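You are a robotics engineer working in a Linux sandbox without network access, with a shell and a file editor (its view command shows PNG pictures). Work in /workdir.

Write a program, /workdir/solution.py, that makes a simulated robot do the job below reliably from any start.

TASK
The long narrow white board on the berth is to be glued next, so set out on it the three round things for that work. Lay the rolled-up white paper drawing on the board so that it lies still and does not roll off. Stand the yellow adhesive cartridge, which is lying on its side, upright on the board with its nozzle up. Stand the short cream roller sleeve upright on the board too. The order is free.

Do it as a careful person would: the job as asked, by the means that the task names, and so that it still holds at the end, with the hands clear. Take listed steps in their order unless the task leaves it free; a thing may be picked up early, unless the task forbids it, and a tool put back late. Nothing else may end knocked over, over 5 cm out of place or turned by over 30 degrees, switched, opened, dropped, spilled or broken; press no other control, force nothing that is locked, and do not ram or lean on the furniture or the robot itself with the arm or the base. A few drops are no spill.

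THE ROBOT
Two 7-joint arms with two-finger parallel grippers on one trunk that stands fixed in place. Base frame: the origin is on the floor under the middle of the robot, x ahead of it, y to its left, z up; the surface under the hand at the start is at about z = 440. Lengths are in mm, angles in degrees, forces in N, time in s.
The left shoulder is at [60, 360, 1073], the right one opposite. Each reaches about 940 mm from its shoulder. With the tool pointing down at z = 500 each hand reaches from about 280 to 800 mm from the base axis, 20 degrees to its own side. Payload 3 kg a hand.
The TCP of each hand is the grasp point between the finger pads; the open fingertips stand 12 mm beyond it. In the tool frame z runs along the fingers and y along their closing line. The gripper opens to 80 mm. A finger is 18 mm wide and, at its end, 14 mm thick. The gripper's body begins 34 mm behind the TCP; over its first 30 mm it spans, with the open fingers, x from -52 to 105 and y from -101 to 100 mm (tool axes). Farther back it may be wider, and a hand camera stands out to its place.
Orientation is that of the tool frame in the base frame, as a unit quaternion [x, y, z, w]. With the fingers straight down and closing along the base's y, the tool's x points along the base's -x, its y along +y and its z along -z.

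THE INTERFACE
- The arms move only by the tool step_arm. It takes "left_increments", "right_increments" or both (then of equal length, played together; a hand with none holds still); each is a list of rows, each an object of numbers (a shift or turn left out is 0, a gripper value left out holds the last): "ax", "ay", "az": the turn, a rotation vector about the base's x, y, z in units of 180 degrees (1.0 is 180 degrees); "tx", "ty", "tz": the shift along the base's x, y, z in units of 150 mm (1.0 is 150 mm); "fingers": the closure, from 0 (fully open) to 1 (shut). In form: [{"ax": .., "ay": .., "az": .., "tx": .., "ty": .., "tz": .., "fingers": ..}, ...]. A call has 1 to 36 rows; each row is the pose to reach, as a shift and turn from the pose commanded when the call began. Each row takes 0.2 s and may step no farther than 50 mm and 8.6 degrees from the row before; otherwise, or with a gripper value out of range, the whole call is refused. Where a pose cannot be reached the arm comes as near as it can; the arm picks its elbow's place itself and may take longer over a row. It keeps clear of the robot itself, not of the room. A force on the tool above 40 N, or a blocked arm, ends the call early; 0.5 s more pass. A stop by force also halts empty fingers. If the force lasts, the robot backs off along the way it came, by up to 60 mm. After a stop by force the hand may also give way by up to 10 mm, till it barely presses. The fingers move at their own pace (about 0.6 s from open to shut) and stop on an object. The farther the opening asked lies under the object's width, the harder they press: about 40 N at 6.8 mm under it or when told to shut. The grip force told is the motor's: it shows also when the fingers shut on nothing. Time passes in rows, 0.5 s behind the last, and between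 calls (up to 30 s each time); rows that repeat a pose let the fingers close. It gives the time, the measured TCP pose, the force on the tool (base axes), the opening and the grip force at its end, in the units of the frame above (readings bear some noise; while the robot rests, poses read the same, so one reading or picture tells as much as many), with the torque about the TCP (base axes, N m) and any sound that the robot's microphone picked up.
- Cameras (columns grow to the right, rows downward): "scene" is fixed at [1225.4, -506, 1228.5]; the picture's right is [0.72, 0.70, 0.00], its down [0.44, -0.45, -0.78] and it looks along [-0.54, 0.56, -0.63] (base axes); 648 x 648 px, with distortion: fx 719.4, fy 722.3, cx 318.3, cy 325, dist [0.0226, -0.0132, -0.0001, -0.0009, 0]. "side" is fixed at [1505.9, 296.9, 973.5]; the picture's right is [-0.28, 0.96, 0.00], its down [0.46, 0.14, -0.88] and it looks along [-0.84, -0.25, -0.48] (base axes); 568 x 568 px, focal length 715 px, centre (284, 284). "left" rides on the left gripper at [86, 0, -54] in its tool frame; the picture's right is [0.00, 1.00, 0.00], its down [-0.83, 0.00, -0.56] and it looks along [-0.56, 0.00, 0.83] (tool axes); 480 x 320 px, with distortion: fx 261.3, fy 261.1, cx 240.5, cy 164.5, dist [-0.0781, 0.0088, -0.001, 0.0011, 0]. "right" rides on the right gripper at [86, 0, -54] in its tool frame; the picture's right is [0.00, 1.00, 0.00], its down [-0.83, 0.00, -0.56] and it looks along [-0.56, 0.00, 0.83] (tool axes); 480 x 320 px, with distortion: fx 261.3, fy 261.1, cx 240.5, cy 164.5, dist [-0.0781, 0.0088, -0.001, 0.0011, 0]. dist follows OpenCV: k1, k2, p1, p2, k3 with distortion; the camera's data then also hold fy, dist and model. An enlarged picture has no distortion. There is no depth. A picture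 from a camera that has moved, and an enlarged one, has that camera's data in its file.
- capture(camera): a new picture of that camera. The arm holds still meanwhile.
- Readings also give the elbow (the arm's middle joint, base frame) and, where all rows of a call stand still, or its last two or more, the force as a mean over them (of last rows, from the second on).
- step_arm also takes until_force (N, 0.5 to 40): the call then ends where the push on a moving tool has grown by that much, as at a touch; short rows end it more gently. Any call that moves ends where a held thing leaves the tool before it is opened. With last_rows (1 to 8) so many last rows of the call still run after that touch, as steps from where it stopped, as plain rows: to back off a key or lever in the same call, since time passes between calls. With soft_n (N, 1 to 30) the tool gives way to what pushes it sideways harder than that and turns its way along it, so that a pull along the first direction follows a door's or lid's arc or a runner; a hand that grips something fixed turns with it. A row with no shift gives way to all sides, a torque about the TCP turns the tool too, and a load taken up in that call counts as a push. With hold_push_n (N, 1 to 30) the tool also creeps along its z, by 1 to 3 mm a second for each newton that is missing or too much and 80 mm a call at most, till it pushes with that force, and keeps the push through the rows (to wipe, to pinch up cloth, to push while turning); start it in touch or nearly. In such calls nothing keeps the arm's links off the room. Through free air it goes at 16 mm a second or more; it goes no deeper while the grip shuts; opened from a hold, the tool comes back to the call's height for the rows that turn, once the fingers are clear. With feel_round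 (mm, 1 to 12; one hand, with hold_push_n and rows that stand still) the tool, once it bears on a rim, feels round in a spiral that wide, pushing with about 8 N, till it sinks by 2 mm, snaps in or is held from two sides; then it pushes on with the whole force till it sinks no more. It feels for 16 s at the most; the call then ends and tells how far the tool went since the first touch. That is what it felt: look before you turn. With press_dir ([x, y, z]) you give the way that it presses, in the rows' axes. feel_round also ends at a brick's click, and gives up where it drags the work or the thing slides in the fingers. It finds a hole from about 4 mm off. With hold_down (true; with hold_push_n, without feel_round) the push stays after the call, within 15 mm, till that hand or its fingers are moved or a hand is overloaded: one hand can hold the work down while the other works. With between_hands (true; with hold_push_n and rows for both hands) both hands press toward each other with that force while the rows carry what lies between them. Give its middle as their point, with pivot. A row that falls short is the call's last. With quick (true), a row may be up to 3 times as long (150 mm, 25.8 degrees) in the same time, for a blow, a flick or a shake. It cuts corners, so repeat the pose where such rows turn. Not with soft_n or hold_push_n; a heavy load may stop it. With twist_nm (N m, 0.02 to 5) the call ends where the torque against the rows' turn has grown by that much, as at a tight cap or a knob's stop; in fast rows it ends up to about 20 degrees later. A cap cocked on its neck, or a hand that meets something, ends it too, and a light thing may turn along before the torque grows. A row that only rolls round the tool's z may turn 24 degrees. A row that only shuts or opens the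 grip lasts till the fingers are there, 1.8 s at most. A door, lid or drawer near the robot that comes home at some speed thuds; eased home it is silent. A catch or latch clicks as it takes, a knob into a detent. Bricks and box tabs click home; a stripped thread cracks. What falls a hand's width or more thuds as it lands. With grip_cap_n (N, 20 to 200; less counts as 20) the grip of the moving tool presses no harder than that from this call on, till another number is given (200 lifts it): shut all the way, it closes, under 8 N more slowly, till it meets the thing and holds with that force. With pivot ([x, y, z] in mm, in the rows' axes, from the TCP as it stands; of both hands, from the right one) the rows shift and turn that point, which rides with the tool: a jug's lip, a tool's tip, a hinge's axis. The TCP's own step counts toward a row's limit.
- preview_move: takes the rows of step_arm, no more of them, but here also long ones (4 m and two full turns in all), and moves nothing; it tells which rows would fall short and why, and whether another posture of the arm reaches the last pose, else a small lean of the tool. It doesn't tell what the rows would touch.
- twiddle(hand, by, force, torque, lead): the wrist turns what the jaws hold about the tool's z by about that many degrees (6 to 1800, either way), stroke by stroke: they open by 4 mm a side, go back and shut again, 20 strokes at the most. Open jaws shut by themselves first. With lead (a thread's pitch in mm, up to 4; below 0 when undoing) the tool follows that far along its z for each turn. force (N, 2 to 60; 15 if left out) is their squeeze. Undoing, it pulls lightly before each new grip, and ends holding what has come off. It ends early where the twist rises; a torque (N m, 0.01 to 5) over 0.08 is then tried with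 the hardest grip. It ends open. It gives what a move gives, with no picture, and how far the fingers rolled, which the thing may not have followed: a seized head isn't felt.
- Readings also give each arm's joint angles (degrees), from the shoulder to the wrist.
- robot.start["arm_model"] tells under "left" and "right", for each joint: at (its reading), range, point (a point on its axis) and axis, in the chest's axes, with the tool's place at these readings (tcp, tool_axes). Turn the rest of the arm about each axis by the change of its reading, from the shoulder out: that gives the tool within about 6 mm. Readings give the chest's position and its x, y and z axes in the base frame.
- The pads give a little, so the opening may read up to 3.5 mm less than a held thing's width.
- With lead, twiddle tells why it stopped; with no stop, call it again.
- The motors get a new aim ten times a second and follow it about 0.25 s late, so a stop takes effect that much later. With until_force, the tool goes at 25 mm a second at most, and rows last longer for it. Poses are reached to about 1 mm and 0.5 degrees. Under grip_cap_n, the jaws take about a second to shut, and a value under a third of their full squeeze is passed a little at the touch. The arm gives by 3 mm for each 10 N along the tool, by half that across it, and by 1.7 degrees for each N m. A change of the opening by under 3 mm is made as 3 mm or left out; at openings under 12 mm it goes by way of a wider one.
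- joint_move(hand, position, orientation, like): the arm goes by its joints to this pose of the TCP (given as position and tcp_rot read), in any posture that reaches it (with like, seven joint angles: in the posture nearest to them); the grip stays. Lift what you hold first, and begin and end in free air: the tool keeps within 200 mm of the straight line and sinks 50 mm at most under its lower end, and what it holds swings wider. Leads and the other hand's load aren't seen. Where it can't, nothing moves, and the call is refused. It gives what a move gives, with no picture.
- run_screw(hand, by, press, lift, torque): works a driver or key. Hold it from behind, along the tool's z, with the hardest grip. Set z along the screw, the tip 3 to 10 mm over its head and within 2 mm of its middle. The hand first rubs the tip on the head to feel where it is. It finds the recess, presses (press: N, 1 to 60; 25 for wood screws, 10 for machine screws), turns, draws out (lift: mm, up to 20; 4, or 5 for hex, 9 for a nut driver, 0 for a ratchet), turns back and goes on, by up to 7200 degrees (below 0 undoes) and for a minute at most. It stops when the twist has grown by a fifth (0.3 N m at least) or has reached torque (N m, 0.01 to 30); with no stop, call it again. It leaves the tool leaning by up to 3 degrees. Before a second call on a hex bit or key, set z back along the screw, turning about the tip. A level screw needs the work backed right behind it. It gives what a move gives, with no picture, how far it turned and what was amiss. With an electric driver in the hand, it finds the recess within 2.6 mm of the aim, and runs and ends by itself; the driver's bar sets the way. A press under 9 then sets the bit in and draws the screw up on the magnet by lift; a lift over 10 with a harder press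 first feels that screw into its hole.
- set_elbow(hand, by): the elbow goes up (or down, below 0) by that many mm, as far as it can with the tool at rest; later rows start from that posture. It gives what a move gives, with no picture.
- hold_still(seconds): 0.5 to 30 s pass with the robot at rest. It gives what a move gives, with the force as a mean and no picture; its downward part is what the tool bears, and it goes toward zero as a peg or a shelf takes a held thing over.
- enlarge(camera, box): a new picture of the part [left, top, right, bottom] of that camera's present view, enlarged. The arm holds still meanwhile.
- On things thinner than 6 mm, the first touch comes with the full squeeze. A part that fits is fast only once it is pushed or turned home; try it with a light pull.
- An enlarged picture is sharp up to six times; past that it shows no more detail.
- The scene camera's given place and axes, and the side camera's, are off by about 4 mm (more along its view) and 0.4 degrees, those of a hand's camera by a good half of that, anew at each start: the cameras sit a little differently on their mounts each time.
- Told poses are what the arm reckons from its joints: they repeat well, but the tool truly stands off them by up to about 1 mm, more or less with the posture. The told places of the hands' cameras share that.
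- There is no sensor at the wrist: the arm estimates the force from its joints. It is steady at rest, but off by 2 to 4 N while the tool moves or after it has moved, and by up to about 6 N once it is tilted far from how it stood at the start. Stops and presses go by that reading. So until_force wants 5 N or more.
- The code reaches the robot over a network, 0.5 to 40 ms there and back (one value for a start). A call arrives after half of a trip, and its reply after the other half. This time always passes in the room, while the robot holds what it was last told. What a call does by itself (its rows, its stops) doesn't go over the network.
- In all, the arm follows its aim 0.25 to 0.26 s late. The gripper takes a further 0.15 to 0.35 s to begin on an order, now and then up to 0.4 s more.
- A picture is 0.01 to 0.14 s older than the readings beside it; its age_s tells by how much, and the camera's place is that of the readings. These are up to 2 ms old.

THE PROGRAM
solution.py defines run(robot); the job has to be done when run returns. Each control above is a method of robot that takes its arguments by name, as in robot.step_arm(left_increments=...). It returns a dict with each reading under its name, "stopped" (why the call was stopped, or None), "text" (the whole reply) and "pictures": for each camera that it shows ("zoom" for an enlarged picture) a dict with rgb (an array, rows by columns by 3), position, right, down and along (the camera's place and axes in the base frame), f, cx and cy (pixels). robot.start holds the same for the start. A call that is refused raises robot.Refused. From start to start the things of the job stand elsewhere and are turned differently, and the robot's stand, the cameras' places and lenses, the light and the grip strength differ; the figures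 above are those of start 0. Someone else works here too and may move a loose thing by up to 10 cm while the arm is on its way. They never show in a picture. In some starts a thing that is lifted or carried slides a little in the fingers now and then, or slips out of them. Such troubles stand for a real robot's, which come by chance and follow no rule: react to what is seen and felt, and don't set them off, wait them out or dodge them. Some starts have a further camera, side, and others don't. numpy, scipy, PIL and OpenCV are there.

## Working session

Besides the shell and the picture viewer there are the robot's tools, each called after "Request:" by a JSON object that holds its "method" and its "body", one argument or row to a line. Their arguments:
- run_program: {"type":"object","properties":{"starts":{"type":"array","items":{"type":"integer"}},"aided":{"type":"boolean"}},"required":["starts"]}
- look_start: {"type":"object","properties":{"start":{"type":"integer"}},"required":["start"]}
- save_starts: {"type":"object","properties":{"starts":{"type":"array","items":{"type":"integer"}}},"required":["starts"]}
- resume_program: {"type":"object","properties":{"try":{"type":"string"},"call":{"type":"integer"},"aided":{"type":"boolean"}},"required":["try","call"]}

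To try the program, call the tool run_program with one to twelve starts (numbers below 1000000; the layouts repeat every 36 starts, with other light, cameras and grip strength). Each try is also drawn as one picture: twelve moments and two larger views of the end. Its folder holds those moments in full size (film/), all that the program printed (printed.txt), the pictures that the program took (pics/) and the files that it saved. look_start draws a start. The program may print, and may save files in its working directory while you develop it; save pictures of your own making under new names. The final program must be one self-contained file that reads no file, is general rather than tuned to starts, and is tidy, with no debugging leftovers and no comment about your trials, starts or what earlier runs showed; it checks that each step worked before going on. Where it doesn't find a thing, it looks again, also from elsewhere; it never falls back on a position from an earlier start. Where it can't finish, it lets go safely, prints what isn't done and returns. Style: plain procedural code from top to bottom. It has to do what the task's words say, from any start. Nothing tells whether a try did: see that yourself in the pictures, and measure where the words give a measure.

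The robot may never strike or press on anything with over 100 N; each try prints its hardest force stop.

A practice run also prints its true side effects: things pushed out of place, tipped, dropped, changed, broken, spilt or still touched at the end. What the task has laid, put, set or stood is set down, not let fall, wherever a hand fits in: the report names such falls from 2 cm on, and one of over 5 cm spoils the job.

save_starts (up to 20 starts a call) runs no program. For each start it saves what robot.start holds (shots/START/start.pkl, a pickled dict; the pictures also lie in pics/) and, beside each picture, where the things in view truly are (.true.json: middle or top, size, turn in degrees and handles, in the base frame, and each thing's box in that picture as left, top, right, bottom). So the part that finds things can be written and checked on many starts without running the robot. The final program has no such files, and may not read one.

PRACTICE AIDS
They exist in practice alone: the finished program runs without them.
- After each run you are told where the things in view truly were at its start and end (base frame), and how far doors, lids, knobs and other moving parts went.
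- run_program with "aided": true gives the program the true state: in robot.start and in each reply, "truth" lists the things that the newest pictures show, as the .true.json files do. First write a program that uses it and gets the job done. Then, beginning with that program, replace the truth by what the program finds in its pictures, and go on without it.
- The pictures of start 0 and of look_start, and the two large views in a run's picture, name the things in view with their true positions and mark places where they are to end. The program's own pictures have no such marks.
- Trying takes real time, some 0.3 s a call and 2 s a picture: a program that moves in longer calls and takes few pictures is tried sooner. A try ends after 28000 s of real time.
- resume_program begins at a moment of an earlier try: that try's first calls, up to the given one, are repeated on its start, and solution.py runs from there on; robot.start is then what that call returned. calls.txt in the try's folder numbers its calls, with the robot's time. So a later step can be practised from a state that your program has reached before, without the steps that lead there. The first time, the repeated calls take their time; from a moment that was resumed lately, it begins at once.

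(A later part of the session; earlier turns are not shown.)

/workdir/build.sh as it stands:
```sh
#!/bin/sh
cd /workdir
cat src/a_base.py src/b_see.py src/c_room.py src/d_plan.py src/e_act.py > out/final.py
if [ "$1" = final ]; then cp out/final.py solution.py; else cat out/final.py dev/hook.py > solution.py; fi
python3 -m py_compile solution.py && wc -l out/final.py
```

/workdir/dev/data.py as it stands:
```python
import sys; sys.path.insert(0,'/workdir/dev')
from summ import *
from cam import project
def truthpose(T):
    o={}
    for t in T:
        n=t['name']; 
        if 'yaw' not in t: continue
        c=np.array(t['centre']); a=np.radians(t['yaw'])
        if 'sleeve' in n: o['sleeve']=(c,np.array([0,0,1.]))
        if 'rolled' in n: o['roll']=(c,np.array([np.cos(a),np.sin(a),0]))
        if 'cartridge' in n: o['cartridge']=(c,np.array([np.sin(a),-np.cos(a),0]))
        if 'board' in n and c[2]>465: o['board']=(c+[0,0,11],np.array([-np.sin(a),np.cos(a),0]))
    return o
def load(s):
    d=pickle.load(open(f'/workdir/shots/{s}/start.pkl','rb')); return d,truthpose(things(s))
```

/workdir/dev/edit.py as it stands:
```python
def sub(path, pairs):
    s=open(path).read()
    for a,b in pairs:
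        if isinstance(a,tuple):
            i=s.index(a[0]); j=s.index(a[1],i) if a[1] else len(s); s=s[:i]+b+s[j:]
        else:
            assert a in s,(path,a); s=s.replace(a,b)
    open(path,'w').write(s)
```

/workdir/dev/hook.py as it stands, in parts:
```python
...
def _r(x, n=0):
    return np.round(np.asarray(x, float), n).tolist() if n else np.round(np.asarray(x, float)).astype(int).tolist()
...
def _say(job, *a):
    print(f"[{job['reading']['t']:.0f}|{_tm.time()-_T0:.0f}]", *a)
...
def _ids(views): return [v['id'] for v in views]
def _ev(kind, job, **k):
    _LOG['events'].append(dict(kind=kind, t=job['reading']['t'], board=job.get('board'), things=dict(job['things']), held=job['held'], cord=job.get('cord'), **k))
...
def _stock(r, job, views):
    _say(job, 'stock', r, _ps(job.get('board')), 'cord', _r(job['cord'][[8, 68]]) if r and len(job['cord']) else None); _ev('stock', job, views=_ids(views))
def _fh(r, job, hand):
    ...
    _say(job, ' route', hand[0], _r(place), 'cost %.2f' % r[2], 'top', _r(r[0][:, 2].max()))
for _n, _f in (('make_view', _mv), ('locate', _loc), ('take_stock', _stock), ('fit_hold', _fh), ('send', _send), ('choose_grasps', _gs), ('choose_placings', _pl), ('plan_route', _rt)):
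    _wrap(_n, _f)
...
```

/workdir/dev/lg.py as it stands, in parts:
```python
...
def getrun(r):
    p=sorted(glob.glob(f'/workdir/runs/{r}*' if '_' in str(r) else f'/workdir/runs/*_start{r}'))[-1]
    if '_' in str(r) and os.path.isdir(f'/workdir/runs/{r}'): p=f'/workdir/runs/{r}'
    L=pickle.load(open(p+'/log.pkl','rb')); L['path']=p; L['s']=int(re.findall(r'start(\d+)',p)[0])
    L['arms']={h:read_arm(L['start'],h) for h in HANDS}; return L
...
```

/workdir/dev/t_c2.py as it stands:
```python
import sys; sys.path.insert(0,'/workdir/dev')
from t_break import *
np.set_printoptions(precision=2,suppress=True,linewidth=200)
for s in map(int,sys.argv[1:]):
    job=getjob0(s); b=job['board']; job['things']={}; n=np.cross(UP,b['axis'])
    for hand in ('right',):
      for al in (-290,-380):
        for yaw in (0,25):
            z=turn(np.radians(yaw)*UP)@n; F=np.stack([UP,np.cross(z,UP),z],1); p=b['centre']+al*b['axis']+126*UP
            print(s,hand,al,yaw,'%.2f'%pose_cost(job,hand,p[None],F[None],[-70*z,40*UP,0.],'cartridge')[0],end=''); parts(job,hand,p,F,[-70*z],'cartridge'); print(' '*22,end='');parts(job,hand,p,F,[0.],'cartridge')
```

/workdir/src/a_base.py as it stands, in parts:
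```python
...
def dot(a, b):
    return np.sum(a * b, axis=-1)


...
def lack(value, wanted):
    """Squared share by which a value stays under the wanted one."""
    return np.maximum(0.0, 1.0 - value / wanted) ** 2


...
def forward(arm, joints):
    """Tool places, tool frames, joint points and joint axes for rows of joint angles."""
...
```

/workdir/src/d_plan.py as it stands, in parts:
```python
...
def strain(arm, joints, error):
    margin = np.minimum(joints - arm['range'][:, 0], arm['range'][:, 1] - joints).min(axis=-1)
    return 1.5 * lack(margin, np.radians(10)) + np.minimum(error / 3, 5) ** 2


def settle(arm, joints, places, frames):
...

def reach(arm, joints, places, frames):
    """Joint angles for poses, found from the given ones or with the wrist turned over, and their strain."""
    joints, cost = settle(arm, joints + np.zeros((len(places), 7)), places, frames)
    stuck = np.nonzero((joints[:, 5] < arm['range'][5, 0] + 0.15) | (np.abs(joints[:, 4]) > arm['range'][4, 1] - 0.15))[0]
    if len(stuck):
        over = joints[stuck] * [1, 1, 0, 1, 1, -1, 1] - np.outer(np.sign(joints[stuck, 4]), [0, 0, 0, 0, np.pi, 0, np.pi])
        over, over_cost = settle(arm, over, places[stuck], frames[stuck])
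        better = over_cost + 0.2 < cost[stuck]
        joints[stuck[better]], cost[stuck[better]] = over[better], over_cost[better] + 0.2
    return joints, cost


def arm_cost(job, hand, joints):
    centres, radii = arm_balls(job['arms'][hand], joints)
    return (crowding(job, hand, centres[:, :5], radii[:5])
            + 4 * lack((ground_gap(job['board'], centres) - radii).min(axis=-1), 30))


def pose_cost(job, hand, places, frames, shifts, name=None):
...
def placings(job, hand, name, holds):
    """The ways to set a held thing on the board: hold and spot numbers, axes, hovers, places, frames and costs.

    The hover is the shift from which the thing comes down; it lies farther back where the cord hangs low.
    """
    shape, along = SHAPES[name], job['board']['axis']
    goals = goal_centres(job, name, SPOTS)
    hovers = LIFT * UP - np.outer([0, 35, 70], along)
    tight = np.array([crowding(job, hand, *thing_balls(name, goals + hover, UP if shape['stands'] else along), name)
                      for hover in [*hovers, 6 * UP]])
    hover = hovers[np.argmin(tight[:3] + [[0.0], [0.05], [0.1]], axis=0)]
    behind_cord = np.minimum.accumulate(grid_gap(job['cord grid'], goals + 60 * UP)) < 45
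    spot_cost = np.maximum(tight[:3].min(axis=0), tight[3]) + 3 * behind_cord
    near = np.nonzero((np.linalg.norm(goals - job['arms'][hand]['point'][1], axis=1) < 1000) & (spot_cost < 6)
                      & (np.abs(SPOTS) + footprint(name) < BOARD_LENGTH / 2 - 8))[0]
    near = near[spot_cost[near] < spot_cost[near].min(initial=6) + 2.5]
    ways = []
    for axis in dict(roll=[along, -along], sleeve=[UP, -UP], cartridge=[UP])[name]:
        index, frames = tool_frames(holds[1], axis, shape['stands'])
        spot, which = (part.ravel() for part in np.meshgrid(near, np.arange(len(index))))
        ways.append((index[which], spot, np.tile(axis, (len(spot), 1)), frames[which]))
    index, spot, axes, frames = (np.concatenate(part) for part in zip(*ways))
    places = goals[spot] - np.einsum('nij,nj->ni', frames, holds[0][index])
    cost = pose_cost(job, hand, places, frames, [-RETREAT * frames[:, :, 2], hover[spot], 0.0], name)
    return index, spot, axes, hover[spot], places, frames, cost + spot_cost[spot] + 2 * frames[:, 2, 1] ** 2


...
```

View /workdir/out/a.png

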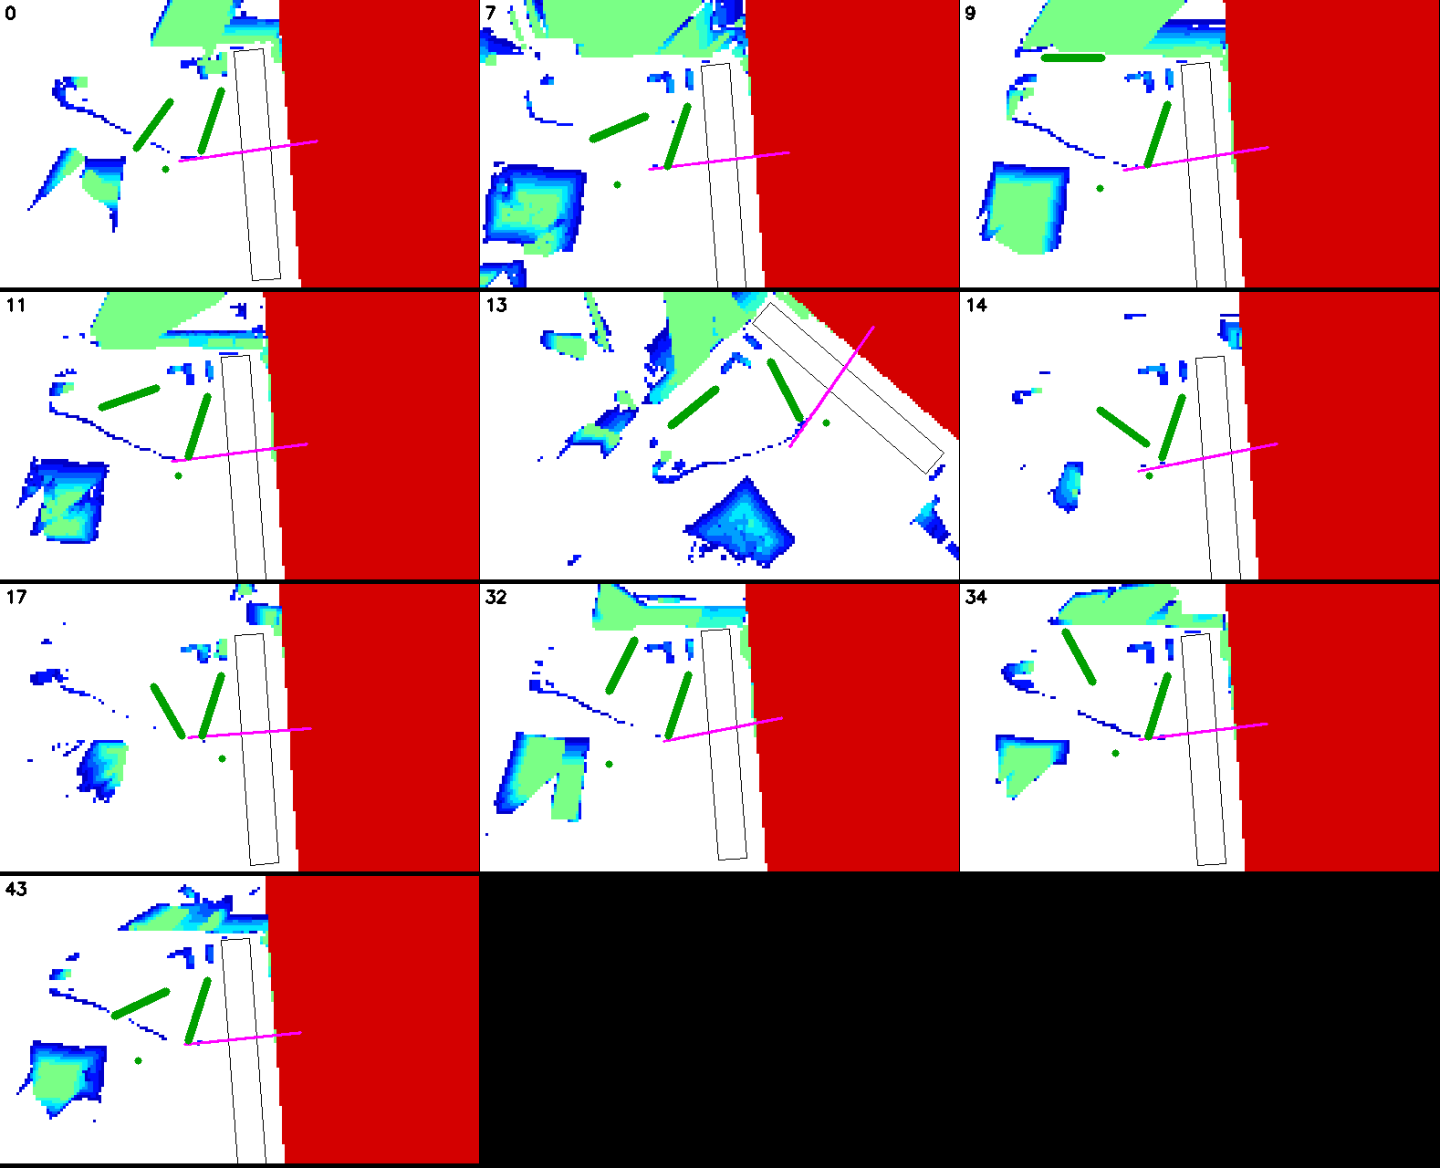

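```bash
cd /workdir && python3 - <<'EOF'
import sys; sys.path.insert(0,'dev')
from edit import sub
sub('src/d_plan.py',[
(("def reach(arm, joints, places, frames):","def arm_cost"),
'''def reach(arm, joints, places, frames):
    """Joint angles for poses and their strain, found from the given angles or else with the wrist aimed first."""
    found, cost = settle(arm, joints + np.zeros((len(places), 7)), places, frames)
    stuck = np.nonzero(cost > 0.4)[0]
    if len(stuck):
        aimed, aims = (joints + np.zeros((len(places), 7)))[stuck], frames[stuck, :, 2]
        forearm, hinge = np.swapaxes(forward(arm, aimed)[3][:, 4:6], 0, 1)
        wanted = np.cross(forearm, aims)
        aimed[:, 4] += np.arctan2(dot(np.cross(hinge, wanted), forearm), dot(hinge, wanted))
        aimed[:, 4] = (aimed[:, 4] + np.pi) % (2 * np.pi) - np.pi
        aimed[:, 5] = np.arccos(np.clip(dot(forearm, aims), -1, 1))
        aimed, other = settle(arm, aimed, places[stuck], frames[stuck])
        better = other + 0.2 < cost[stuck]
        found[stuck[better]], cost[stuck[better]] = aimed[better], other[better] + 0.2
    return found, cost


''')])
EOF
python3 - <<'EOF'
import sys; sys.path.insert(0,'/workdir/dev')
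from lg import *
L=getrun('009_start0'); arm=L['arms']['right']; q=np.radians([[17,37,0,133,0,10,12]]); p,F,P,A=forward(arm,q); np.set_printoptions(precision=2,suppress=True); print(F[0],A[0],P[0],p)
EOF
python3 dev/t_c2.py 0 43 1
```

```text
[[-1.   -0.09 -0.  ]
 [-0.09  1.   -0.  ]
 [ 0.    0.   -1.  ]] [[ 0.    0.    1.  ]
 [-0.29  0.96  0.  ]
 [ 0.58  0.18  0.8 ]
 [-0.29  0.96  0.  ]
 [ 0.17  0.05 -0.98]
 [-0.29  0.96  0.  ]
 [-0.   -0.   -1.  ]] [[  59.93 -359.91 1072.9 ]
 [  59.93 -359.91 1072.9 ]
 [ 241.77 -304.3  1325.3 ]
 [ 304.79 -285.09 1275.66]
 [ 446.3  -241.81  911.73]
 [ 446.3  -241.81  911.73]
 [ 530.49 -216.15  804.82]] [[ 530.49 -216.16  704.82]]
0 right -290 0 0.14   hand | arm | strain 0.20 [ 30.  74.   6. 106. 118.  85.  -3.]
                         hand | arm | strain 0.20 [ 36.  76.   9.  99. 123.  80.  -0.]
0 right -290 25 0.14   hand | arm | strain 0.20 [29. 80.  5. 87. 89. 85. 14.]
                         hand | arm | strain 0.20 [34. 81.  8. 84. 94. 81. 14.]
0 right -380 0 1.47   hand rob46 | arm | strain 0.20 [ 32.  74.   9. 116. 121.  88. -13.]
                         hand rob44 | arm rob42 | strain 0.20 [ 38.  75.  12. 109. 127.  83. -10.]
0 right -380 25 0.20   hand | arm | strain 0.20 [ 31.  75.   7. 101.  93.  83.   3.]
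                         hand | arm | strain 0.20 [37. 77. 10. 98. 99. 79.  4.]
43 right -290 0 0.14   hand | arm | strain 0.20 [ 23.  74.   5. 105. 110.  85.  -1.]
                         hand | arm | strain 0.20 [ 28.  76.   8.  98. 115.  80.   1.]
43 right -290 25 0.14   hand | arm | strain 0.20 [22. 81.  5. 83. 82. 88. 16.]
                         hand | arm | strain 0.20 [27. 82.  7. 83. 87. 83. 16.]
43 right -380 0 0.14   hand | arm | strain 0.20 [ 24.  73.   7. 116. 113.  87. -11.]
                         hand | arm | strain 0.20 [ 29.  74.  11. 110. 119.  83.  -9.]
43 right -380 25 0.14   hand | arm | strain 0.20 [23. 76.  6. 99. 85. 84.  6.]
                         hand | arm | strain 0.20 [29. 77. 10. 98. 91. 80.  5.]
1 right -290 0 0.14   hand | arm | strain 0.20 [ 22.  74.   7. 110. 111.  85.  -6.]
                         hand | arm | strain 0.20 [ 27.  75.  11. 104. 116.  80.  -4.]
1 right -290 25 0.45   hand | arm | strain 0.10 [-11.  92.  38.  94.  44.  58.  22.]
                         hand | arm | strain 0.20 [27. 79. 10. 91. 88. 81. 11.]
1 right -380 0 1.33   hand rob46 | arm | strain 0.20 [ 24.  74.   9. 120. 114.  87. -16.]
                         hand rob45 | arm | strain 0.20 [ 29.  75.  14. 114. 121.  83. -14.]
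1 right -380 25 0.72   hand | arm | strain 0.10 [-15.  92.  39. 109.  47.  49.  13.]
                         hand | arm | strain 0.20 [ 29.  76.  12. 103.  93.  78.   1.]
```

```bash
cd /workdir && python3 - <<'EOF'
import sys; sys.path.insert(0,'dev')
from edit import sub
sub('src/d_plan.py',[
("    return 1.5 * lack(margin, np.radians(10)) + np.minimum(error / 3, 5) ** 2","    return 1.5 * lack(margin, np.radians(10)) + 0.5 * joints[:, 2] ** 2 + np.minimum(error / 3, 5) ** 2"),
("np.nonzero(cost > 0.4)","np.nonzero(cost > 0.2)"),
("other + 0.2 < cost[stuck]","other + 0.1 < cost[stuck]"),("other[better] + 0.2","other[better] + 0.1"),
("+ 3 * behind_cord","+ 0.8 * behind_cord"),
])
EOF
cat > dev/mockall.sh <<'EOF'
#!/bin/bash
cd /workdir; m=$1; shift
a=(); b=(); i=0; for s in "$@"; do if ((i++%2)); then b+=($s); else a+=($s); fi; done
python3 dev/mock.py $m ${a[@]} > out/m1.txt 2>&1 & python3 dev/mock.py $m ${b[@]} > out/m2.txt 2>&1; wait; cat out/m1.txt out/m2.txt | sort -n
EOF
chmod +x dev/mockall.sh; ls shots | tr '\n' ' '; dev/mockall.sh v 0 1 43 13 17 14
```

```text
0 1 10 11 12 13 14 15 16 17 18 19 2 21 22 23 25 26 27 28 3 30 31 32 33 34 35 36 4 43 49 5 56 6 60 7 8 9  0 YYY | R r0.7 h[-60.0, 0.0, 2.0] z[0.0, 0.0, -1.0] x[-0.8, 0.6, 0.0] r0.1 @-100 0.4 z[-0.0, 0.0, -1.0] x[-1.0, -0.1, 0.0] r0.7 | S r0.1 h[-0.0, 0.0, 32.0] z[-0.0, 0.0, -1.0] x[-1.0, 0.0, 0.0] r0.3 @-270 0.1 z[-0.0, 0.0, -1.0] x[-1.0, 0.0, 0.0] r0.4 | C r1.2 h[0.0, 0.0, 2.0] z[-0.0, 0.0, -1.0] x[-1.0, 0.3, 0.0] r0.1 @-360 0.8 z[0.0, 1.0, 0.0] x[0.0, -0.0, 1.0] r0.9 r0.3 || cord24r+ thin25c- crat21r- mg8 sh0 rows271 36s
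 1 YYY | R r1.0 h[0.0, 0.0, 2.0] z[-0.2, 0.1, -1.0] x[-0.9, 0.4, 0.2] r0.2 @-200 0.9 z[-0.2, -0.0, -1.0] x[-1.0, -0.1, 0.2] r0.4 | S r0.7 h[10.3, 0.0, 30.2] z[0.3, 0.1, -0.9] x[-0.9, -0.2, -0.3] r0.2 @-370 0.7 z[-0.3, -0.2, -0.9] x[0.7, 0.6, -0.3] r0.6 | C r1.6 h[-10.0, 0.0, 2.0] z[-0.0, 0.0, -1.0] x[-1.0, 0.3, 0.0] r0.3 @0 0.9 z[0.3, 0.9, 0.0] x[-0.0, -0.0, 1.0] r1.0 r0.3 || cord18c- crat21r- mg6 sh0 rows327 31s
13 YYY | R l2.2 h[20.0, 0.0, 2.0] z[0.0, 0.0, -1.0] x[-0.6, 0.8, 0.0] r0.2 @220 0.9 z[0.0, -0.0, -1.0] x[0.7, 0.8, 0.0] r0.7 | S l0.5 h[15.0, 0.0, 28.0] z[-0.5, 0.1, -0.9] x[0.9, -0.2, -0.5] r0.2 @-140 0.1 z[-0.1, 0.5, -0.9] x[0.2, -0.9, -0.5] r0.4 | C l1.2 h[10.0, 0.0, 2.0] z[0.0, 0.0, -1.0] x[0.9, 0.5, 0.0] r0.1 @-260 0.6 z[-0.8, 0.6, -0.0] x[0.0, -0.0, -1.0] r0.6 r0.4 || cord-1r- rail-2r- mg14 sh0 rows298 33s
14 YYY | R r1.3 h[-78.8, 0.0, 15.9] z[0.1, 0.1, -1.0] x[-0.6, -0.8, -0.2] r0.2 @-110 0.6 z[0.2, 0.0, -1.0] x[-1.0, -0.1, -0.2] r0.7 | S r0.4 h[5.2, 0.0, 31.5] z[0.2, 0.1, -1.0] x[-0.9, -0.3, -0.2] r0.2 @-280 0.4 z[0.2, 0.1, -1.0] x[-0.9, -0.3, -0.2] r0.5 | C l0.8 h[-10.0, 0.0, 2.0] z[-0.0, 0.0, -1.0] x[-1.0, 0.3, 0.0] r0.3 r0.4 @-370 0.7 z[0.0, 1.0, 0.0] x[0.0, -0.0, 1.0] r0.4 r0.5 || cord19s+ crat19r- mg5 sh0 rows291 33s
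17 YYY | R r1.1 h[-39.4, 0.0, 8.9] z[0.1, 0.1, -1.0] x[-0.8, -0.5, -0.2] r0.2 @-120 0.8 z[0.2, 0.0, -1.0] x[-1.0, -0.1, -0.2] r0.6 | S l0.7 h[-0.0, 0.0, 32.0] z[-0.0, 0.0, -1.0] x[-1.0, 0.0, 0.0] r0.3 r0.4 @-290 0.6 z[-0.0, 0.0, -1.0] x[-1.0, 0.0, 0.0] r0.4 | C r2.0 h[0.0, 0.0, 2.0] z[-0.0, 0.0, -1.0] x[-1.0, 0.3, 0.0] r0.3 r0.3 @-370 2.1 z[0.0, 1.0, 0.0] x[0.0, -0.0, 1.0] r1.2 r0.3 || cord18r+ thin17c- crat21r+ mg8 sh0 rows302 43s
43 YYY | R r1.9 h[-39.4, 0.0, 8.9] z[0.1, -0.2, -1.0] x[-0.4, 0.9, -0.2] r0.1 @-110 1.7 z[0.2, 0.0, -1.0] x[-1.0, -0.1, -0.2] r1.5 | S r0.3 h[5.2, 0.0, 31.5] z[0.2, -0.0, -1.0] x[-1.0, 0.0, -0.2] r0.3 @-280 0.4 z[0.2, -0.0, -1.0] x[-1.0, 0.0, -0.2] r0.5 | C l0.9 h[-10.0, 0.0, 2.0] z[-0.0, 0.0, -1.0] x[-1.0, 0.3, 0.0] r0.3 r0.4 @-370 1.3 z[0.0, 1.0, 0.0] x[0.0, -0.0, 1.0] r0.5 r0.8 || cord-4r+ crat20r- clam23r+ mg7 sh0 rows305 29s
```

```bash
cd /workdir && ./build.sh
```

```text
1269 out/final.py
```

Request:
{"method": "run_program", "body": {
  "starts": [0,13,43,17]
}}

```text
start 0: the program ran to its end; ended at 5 s after 6 calls; force stops 0; side effects: none; picture: runs/010_start0/film.png
truly, at the start (base frame, mm): roller sleeve middle [666.0, -151.0, 490.0], turned 59.0 degrees; lining board middle [650.0, 186.0, 473.0], turned -86.0 degrees; rolled joinery drawing middle [514.0, -199.0, 466.0], turned 145.0 degrees; bonding adhesive cartridge middle [488.0, 20.0, 463.0], turned -108.0 degrees; work light cord middle [585.0, 75.0, 799.0]; lining board middle [670.0, 198.0, 451.0], turned -88.0 degrees; work light plug middle [350.0, -450.0, 482.0], turned 0.0 degrees; oak wedge middle [560.0, 390.0, 454.0], turned -103.0 degrees; parts crate middle [430.0, 445.0, 502.0], turned -87.0 degrees; small clamp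 middle [298.0, -14.0, 449.0], turned -80.0 degrees; brass hinge middle [560.0, 505.0, 447.0], turned -79.0 degrees; oak wedge middle [390.0, 390.0, 454.0], turned -99.0 degrees; dust cloth middle [750.0, -501.0, 441.0], its own corners [[616.0, -297.0, 441.0], [578.0, -658.0, 441.0], [876.0, -698.0, 441.0], [913.0, -337.0, 442.0]], 100% lying open; bronze union middle [590.0, 555.0, 469.0], turned -90.0 degrees; door catch middle [475.0, 505.0, 455.0], turned -99.0 degrees
truly, at the end (base frame, mm): roller sleeve middle [666.0, -151.0, 490.0], turned 59.0 degrees; lining board middle [650.0, 186.0, 473.0], turned -86.0 degrees; rolled joinery drawing middle [508.0, -196.0, 469.0], turned 145.0 degrees; bonding adhesive cartridge middle [488.0, 20.0, 463.0], turned -108.0 degrees; work light cord middle [557.0, 74.0, 796.0]; parts crate middle [430.0, 445.0, 502.0], turned -87.0 degrees; brass elbow middle [310.0, 385.0, 460.0], turned -89.0 degrees; oak wedge middle [390.0, 390.0, 454.0], turned -99.0 degrees; brass tee middle [483.0, 389.0, 459.0], turned -95.0 degrees; small clamp middle [298.0, -14.0, 449.0], turned -80.0 degrees; deck cleat middle [390.0, 505.0, 460.0], turned -87.0 degrees; trim batten middle [212.0, 230.0, 449.0], turned -90.0 degrees; oak wedge middle [560.0, 390.0, 454.0], turned -103.0 degrees; door catch middle [475.0, 505.0, 455.0], turned -99.0 degrees; brass hinge middle [305.0, 505.0, 447.0], turned -102.0 degrees

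start 13: the program ran to its end; ended at 5 s after 6 calls; force stops 0; side effects: none; picture: runs/010_start13/film.png
truly, at the start (base frame, mm): roller sleeve middle [525.0, 511.0, 490.0], turned -34.0 degrees; lining board middle [399.0, 591.0, 473.0], turned -41.0 degrees; rolled joinery drawing middle [467.0, 27.0, 456.0], turned 128.0 degrees; bonding adhesive cartridge middle [402.0, 359.0, 463.0], turned -63.0 degrees; work light cord middle [414.0, 447.0, 795.0]; work light plug middle [636.0, -71.0, 482.0], turned 45.0 degrees; lining board middle [404.0, 614.0, 451.0], turned -42.0 degrees; small clamp middle [291.0, 201.0, 449.0], turned -35.0 degrees; dust cloth middle [955.0, 176.0, 441.0], its own corners [[716.0, 225.0, 441.0], [945.0, -56.0, 441.0], [1183.0, 126.0, 441.0], [955.0, 408.0, 442.0]], 100% lying open
truly, at the end (base frame, mm): roller sleeve middle [525.0, 511.0, 490.0], turned -34.0 degrees; lining board middle [399.0, 591.0, 473.0], turned -41.0 degrees; rolled joinery drawing middle [467.0, 27.0, 456.0], turned 128.0 degrees; bonding adhesive cartridge middle [402.0, 359.0, 463.0], turned -63.0 degrees; work light cord middle [414.0, 447.0, 795.0]; work light plug middle [636.0, -71.0, 482.0], turned 45.0 degrees; small clamp middle [291.0, 201.0, 449.0], turned -35.0 degrees

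start 43: the program ran to its end; ended at 6 s after 6 calls; force stops 0; side effects: none; picture: runs/010_start43/film.png
truly, at the start (base frame, mm): roller sleeve middle [719.0, -249.0, 490.0], turned -172.0 degrees; lining board middle [700.0, 136.0, 473.0], turned -86.0 degrees; rolled joinery drawing middle [512.0, -241.0, 456.0], turned 114.0 degrees; bonding adhesive cartridge middle [538.0, -30.0, 463.0], turned -108.0 degrees; work light cord middle [608.0, 49.0, 797.0]; oak wedge middle [610.0, 340.0, 454.0], turned -103.0 degrees; brass tee middle [533.0, 339.0, 459.0], turned -95.0 degrees; lining board middle [720.0, 148.0, 451.0], turned -88.0 degrees; parts crate middle [480.0, 395.0, 502.0], turned -87.0 degrees; oak wedge middle [440.0, 340.0, 454.0], turned -99.0 degrees; brass hinge middle [610.0, 455.0, 447.0], turned -79.0 degrees; door catch middle [525.0, 455.0, 455.0], turned -99.0 degrees; bronze union middle [640.0, 505.0, 469.0], turned -90.0 degrees; deck cleat middle [440.0, 455.0, 460.0], turned -87.0 degrees; small clamp middle [348.0, -64.0, 449.0], turned -80.0 degrees; brass hinge middle [355.0, 455.0, 447.0], turned -102.0 degrees
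truly, at the end (base frame, mm): roller sleeve middle [719.0, -249.0, 490.0], turned -172.0 degrees; lining board middle [700.0, 136.0, 473.0], turned -86.0 degrees; rolled joinery drawing middle [512.0, -240.0, 456.0], turned 115.0 degrees; bonding adhesive cartridge middle [537.0, -31.0, 464.0], turned -108.0 degrees; work light cord middle [596.0, 40.0, 794.0]; brass elbow middle [360.0, 335.0, 460.0], turned -89.0 degrees; parts crate middle [480.0, 395.0, 502.0], turned -87.0 degrees; small clamp middle [348.0, -64.0, 449.0], turned -80.0 degrees; oak wedge middle [440.0, 340.0, 454.0], turned -99.0 degrees; brass tee middle [533.0, 339.0, 459.0], turned -95.0 degrees; deck cleat middle [440.0, 455.0, 460.0], turned -87.0 degrees; brass hinge middle [355.0, 455.0, 447.0], turned -102.0 degrees; trim batten middle [262.0, 180.0, 449.0], turned -90.0 degrees; bronze union middle [308.0, 507.0, 469.0], turned -90.0 degrees; door catch middle [525.0, 455.0, 455.0], turned -99.0 degrees; oak wedge middle [610.0, 340.0, 454.0], turned -103.0 degrees

start 17: the program ran to its end; ended at 5 s after 6 calls; force stops 0; side effects: none; picture: runs/010_start17/film.png
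truly, at the start (base frame, mm): roller sleeve middle [677.0, 59.0, 490.0], turned 26.0 degrees; lining board middle [650.0, 186.0, 473.0], turned -86.0 degrees; rolled joinery drawing middle [510.0, -143.0, 464.0], turned 31.0 degrees; bonding adhesive cartridge middle [488.0, 20.0, 463.0], turned -108.0 degrees; work light cord middle [557.0, 75.0, 795.0]; oak wedge middle [560.0, 390.0, 454.0], turned -103.0 degrees; brass tee middle [483.0, 389.0, 459.0], turned -95.0 degrees; parts crate middle [430.0, 445.0, 502.0], turned -87.0 degrees; brass hinge middle [560.0, 505.0, 447.0], turned -79.0 degrees; bronze union middle [590.0, 555.0, 469.0], turned -90.0 degrees; door catch middle [475.0, 505.0, 455.0], turned -99.0 degrees; oak wedge middle [390.0, 390.0, 454.0], turned -99.0 degrees; lining board middle [670.0, 198.0, 451.0], turned -88.0 degrees; deck cleat middle [390.0, 505.0, 460.0], turned -87.0 degrees; brass elbow middle [310.0, 385.0, 460.0], turned -89.0 degrees; drawing sheet middle [900.0, -40.0, 440.0], its own corners [[818.0, 122.0, 440.0], [720.0, -63.0, 440.0], [982.0, -203.0, 440.0], [1080.0, -17.0, 440.0]], 100% lying open
truly, at the end (base frame, mm): roller sleeve middle [677.0, 59.0, 490.0], turned 26.0 degrees; lining board middle [650.0, 186.0, 473.0], turned -86.0 degrees; rolled joinery drawing middle [509.0, -143.0, 463.0], turned 30.0 degrees; bonding adhesive cartridge middle [488.0, 20.0, 463.0], turned -108.0 degrees; work light cord middle [553.0, 78.0, 794.0]; parts crate middle [430.0, 445.0, 502.0], turned -87.0 degrees; brass elbow middle [310.0, 385.0, 460.0], turned -89.0 degrees; oak wedge middle [390.0, 390.0, 454.0], turned -99.0 degrees; brass tee middle [483.0, 389.0, 459.0], turned -95.0 degrees; small clamp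 middle [298.0, -14.0, 449.0], turned -80.0 degrees; deck cleat middle [390.0, 505.0, 460.0], turned -87.0 degrees; trim batten middle [212.0, 230.0, 449.0], turned -90.0 degrees; oak wedge middle [560.0, 390.0, 454.0], turned -103.0 degrees; door catch middle [475.0, 505.0, 455.0], turned -99.0 degrees; brass hinge middle [305.0, 505.0, 447.0], turned -102.0 degrees
```

```bash
cd /workdir && grep -v '^ *$' runs/010_start0/printed.txt | tail -8 | cut -c1-200; python3 - <<'EOF'
import sys; sys.path.insert(0,'dev')
from edit import sub
sub('dev/hook.py',[
(", 'cord', _r(job['cord'][[8, 68]]) if r and len(job['cord']) else None); _ev('stock', job, views=_ids(views))",
 ")\ndef _room(r, job, views):\n    _say(job, 'cord', _r(job['cord'][[8, 68]]) if len(job['cord']) else None); _ev('stock', job, views=_ids(views))"),
("('take_stock', _stock),","('take_stock', _stock), ('map_room', _room),")])
EOF
./build.sh
```

```text
       ~~~~~~~~~~^^^^^^^^^^^^
  File "solution.py", line 1286, in g
    r = f(*a, **k); after(r, *a, **k); return r
                    ~~~~~^^^^^^^^^^^^
  File "solution.py", line 1298, in _stock
    _say(job, 'stock', r, _ps(job.get('board')), 'cord', _r(job['cord'][[8, 68]]) if r and len(job['cord']) else None); _ev('stock', job, views=_ids(views))
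                                                                                               ~~~^^^^^^^^
KeyError: 'cord'
1269 out/final.py
```

Request:
{"method": "run_program", "body": {
  "starts": [0,13,43,17]
}}

```text
start 0: the program ran to its end; ended at 410 s after 185 calls; force stops 0; side effects: sleeve tipped; roller sleeve was let fall 3 cm into its place; picture: runs/011_start0/film.png
truly, at the start (base frame, mm): roller sleeve middle [666.0, -151.0, 490.0], turned 59.0 degrees; lining board middle [650.0, 186.0, 473.0], turned -86.0 degrees; rolled joinery drawing middle [514.0, -199.0, 466.0], turned 145.0 degrees; bonding adhesive cartridge middle [488.0, 20.0, 463.0], turned -108.0 degrees; work light cord middle [585.0, 75.0, 799.0]; lining board middle [670.0, 198.0, 451.0], turned -88.0 degrees; work light plug middle [350.0, -450.0, 482.0], turned 0.0 degrees; oak wedge middle [560.0, 390.0, 454.0], turned -103.0 degrees; parts crate middle [430.0, 445.0, 502.0], turned -87.0 degrees; small clamp middle [298.0, -14.0, 449.0], turned -80.0 degrees; brass hinge middle [560.0, 505.0, 447.0], turned -79.0 degrees; oak wedge middle [390.0, 390.0, 454.0], turned -99.0 degrees; dust cloth middle [750.0, -501.0, 441.0], its own corners [[616.0, -297.0, 441.0], [578.0, -658.0, 441.0], [876.0, -698.0, 441.0], [913.0, -337.0, 442.0]], 100% lying open; bronze union middle [590.0, 555.0, 469.0], turned -90.0 degrees; door catch middle [475.0, 505.0, 455.0], turned -99.0 degrees
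truly, at the end (base frame, mm): roller sleeve middle [381.0, 171.0, 502.0], turned 101.0 degrees; lining board middle [651.0, 177.0, 473.0], turned -85.0 degrees; rolled joinery drawing middle [551.0, 175.0, 500.0], turned -175.0 degrees; bonding adhesive cartridge middle [271.0, 171.0, 600.0], turned -153.0 degrees; work light cord middle [555.0, 77.0, 800.0]

start 13: the program ran to its end; ended at 226 s after 112 calls; force stops 0; side effects: sleeve tipped; picture: runs/011_start13/film.png
truly, at the start (base frame, mm): roller sleeve middle [525.0, 511.0, 490.0], turned -34.0 degrees; lining board middle [399.0, 591.0, 473.0], turned -41.0 degrees; rolled joinery drawing middle [467.0, 27.0, 456.0], turned 128.0 degrees; bonding adhesive cartridge middle [402.0, 359.0, 463.0], turned -63.0 degrees; work light cord middle [414.0, 447.0, 795.0]; work light plug middle [636.0, -71.0, 482.0], turned 45.0 degrees; lining board middle [404.0, 614.0, 451.0], turned -42.0 degrees; small clamp middle [291.0, 201.0, 449.0], turned -35.0 degrees; dust cloth middle [955.0, 176.0, 441.0], its own corners [[716.0, 225.0, 441.0], [945.0, -56.0, 441.0], [1183.0, 126.0, 441.0], [955.0, 408.0, 442.0]], 100% lying open
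truly, at the end (base frame, mm): roller sleeve middle [179.0, 326.0, 534.0], turned 152.0 degrees; lining board middle [399.0, 591.0, 473.0], turned -41.0 degrees; rolled joinery drawing middle [566.0, 786.0, 500.0], turned 48.0 degrees; bonding adhesive cartridge middle [241.0, 415.0, 600.0], turned -116.0 degrees; work light cord middle [394.0, 451.0, 793.0]

start 43: the program ran to its end; ended at 496 s after 220 calls; force stops 0; side effects: sleeve tipped; picture: runs/011_start43/film.png
truly, at the start (base frame, mm): roller sleeve middle [719.0, -249.0, 490.0], turned -172.0 degrees; lining board middle [700.0, 136.0, 473.0], turned -86.0 degrees; rolled joinery drawing middle [512.0, -241.0, 456.0], turned 114.0 degrees; bonding adhesive cartridge middle [538.0, -30.0, 463.0], turned -108.0 degrees; work light cord middle [608.0, 49.0, 797.0]; oak wedge middle [610.0, 340.0, 454.0], turned -103.0 degrees; brass tee middle [533.0, 339.0, 459.0], turned -95.0 degrees; lining board middle [720.0, 148.0, 451.0], turned -88.0 degrees; parts crate middle [480.0, 395.0, 502.0], turned -87.0 degrees; oak wedge middle [440.0, 340.0, 454.0], turned -99.0 degrees; brass hinge middle [610.0, 455.0, 447.0], turned -79.0 degrees; door catch middle [525.0, 455.0, 455.0], turned -99.0 degrees; bronze union middle [640.0, 505.0, 469.0], turned -90.0 degrees; deck cleat middle [440.0, 455.0, 460.0], turned -87.0 degrees; small clamp middle [348.0, -64.0, 449.0], turned -80.0 degrees; brass hinge middle [355.0, 455.0, 447.0], turned -102.0 degrees
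truly, at the end (base frame, mm): roller sleeve middle [306.0, 111.0, 534.0], turned -82.0 degrees; lining board middle [700.0, 136.0, 473.0], turned -86.0 degrees; rolled joinery drawing middle [581.0, 126.0, 500.0], turned -175.0 degrees; bonding adhesive cartridge middle [399.0, 125.0, 600.0], turned -158.0 degrees; work light cord middle [599.0, 46.0, 793.0]

start 17: the program ran to its end; ended at 449 s after 208 calls; force stops 0; side effects: sleeve tipped; work light cord was pushed out of place; roller sleeve was let fall 3 cm into its place; picture: runs/011_start17/film.png
truly, at the start (base frame, mm): roller sleeve middle [677.0, 59.0, 490.0], turned 26.0 degrees; lining board middle [650.0, 186.0, 473.0], turned -86.0 degrees; rolled joinery drawing middle [510.0, -143.0, 464.0], turned 31.0 degrees; bonding adhesive cartridge middle [488.0, 20.0, 463.0], turned -108.0 degrees; work light cord middle [557.0, 75.0, 795.0]; oak wedge middle [560.0, 390.0, 454.0], turned -103.0 degrees; brass tee middle [483.0, 389.0, 459.0], turned -95.0 degrees; parts crate middle [430.0, 445.0, 502.0], turned -87.0 degrees; brass hinge middle [560.0, 505.0, 447.0], turned -79.0 degrees; bronze union middle [590.0, 555.0, 469.0], turned -90.0 degrees; door catch middle [475.0, 505.0, 455.0], turned -99.0 degrees; oak wedge middle [390.0, 390.0, 454.0], turned -99.0 degrees; lining board middle [670.0, 198.0, 451.0], turned -88.0 degrees; deck cleat middle [390.0, 505.0, 460.0], turned -87.0 degrees; brass elbow middle [310.0, 385.0, 460.0], turned -89.0 degrees; drawing sheet middle [900.0, -40.0, 440.0], its own corners [[818.0, 122.0, 440.0], [720.0, -63.0, 440.0], [982.0, -203.0, 440.0], [1080.0, -17.0, 440.0]], 100% lying open
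truly, at the end (base frame, mm): roller sleeve middle [360.0, 95.0, 460.0], turned -85.0 degrees; lining board middle [650.0, 186.0, 473.0], turned -86.0 degrees; rolled joinery drawing middle [504.0, -44.0, 456.0], turned 8.0 degrees; bonding adhesive cartridge middle [276.0, 160.0, 600.0], turned -135.0 degrees; work light cord middle [504.0, 128.0, 796.0]
```

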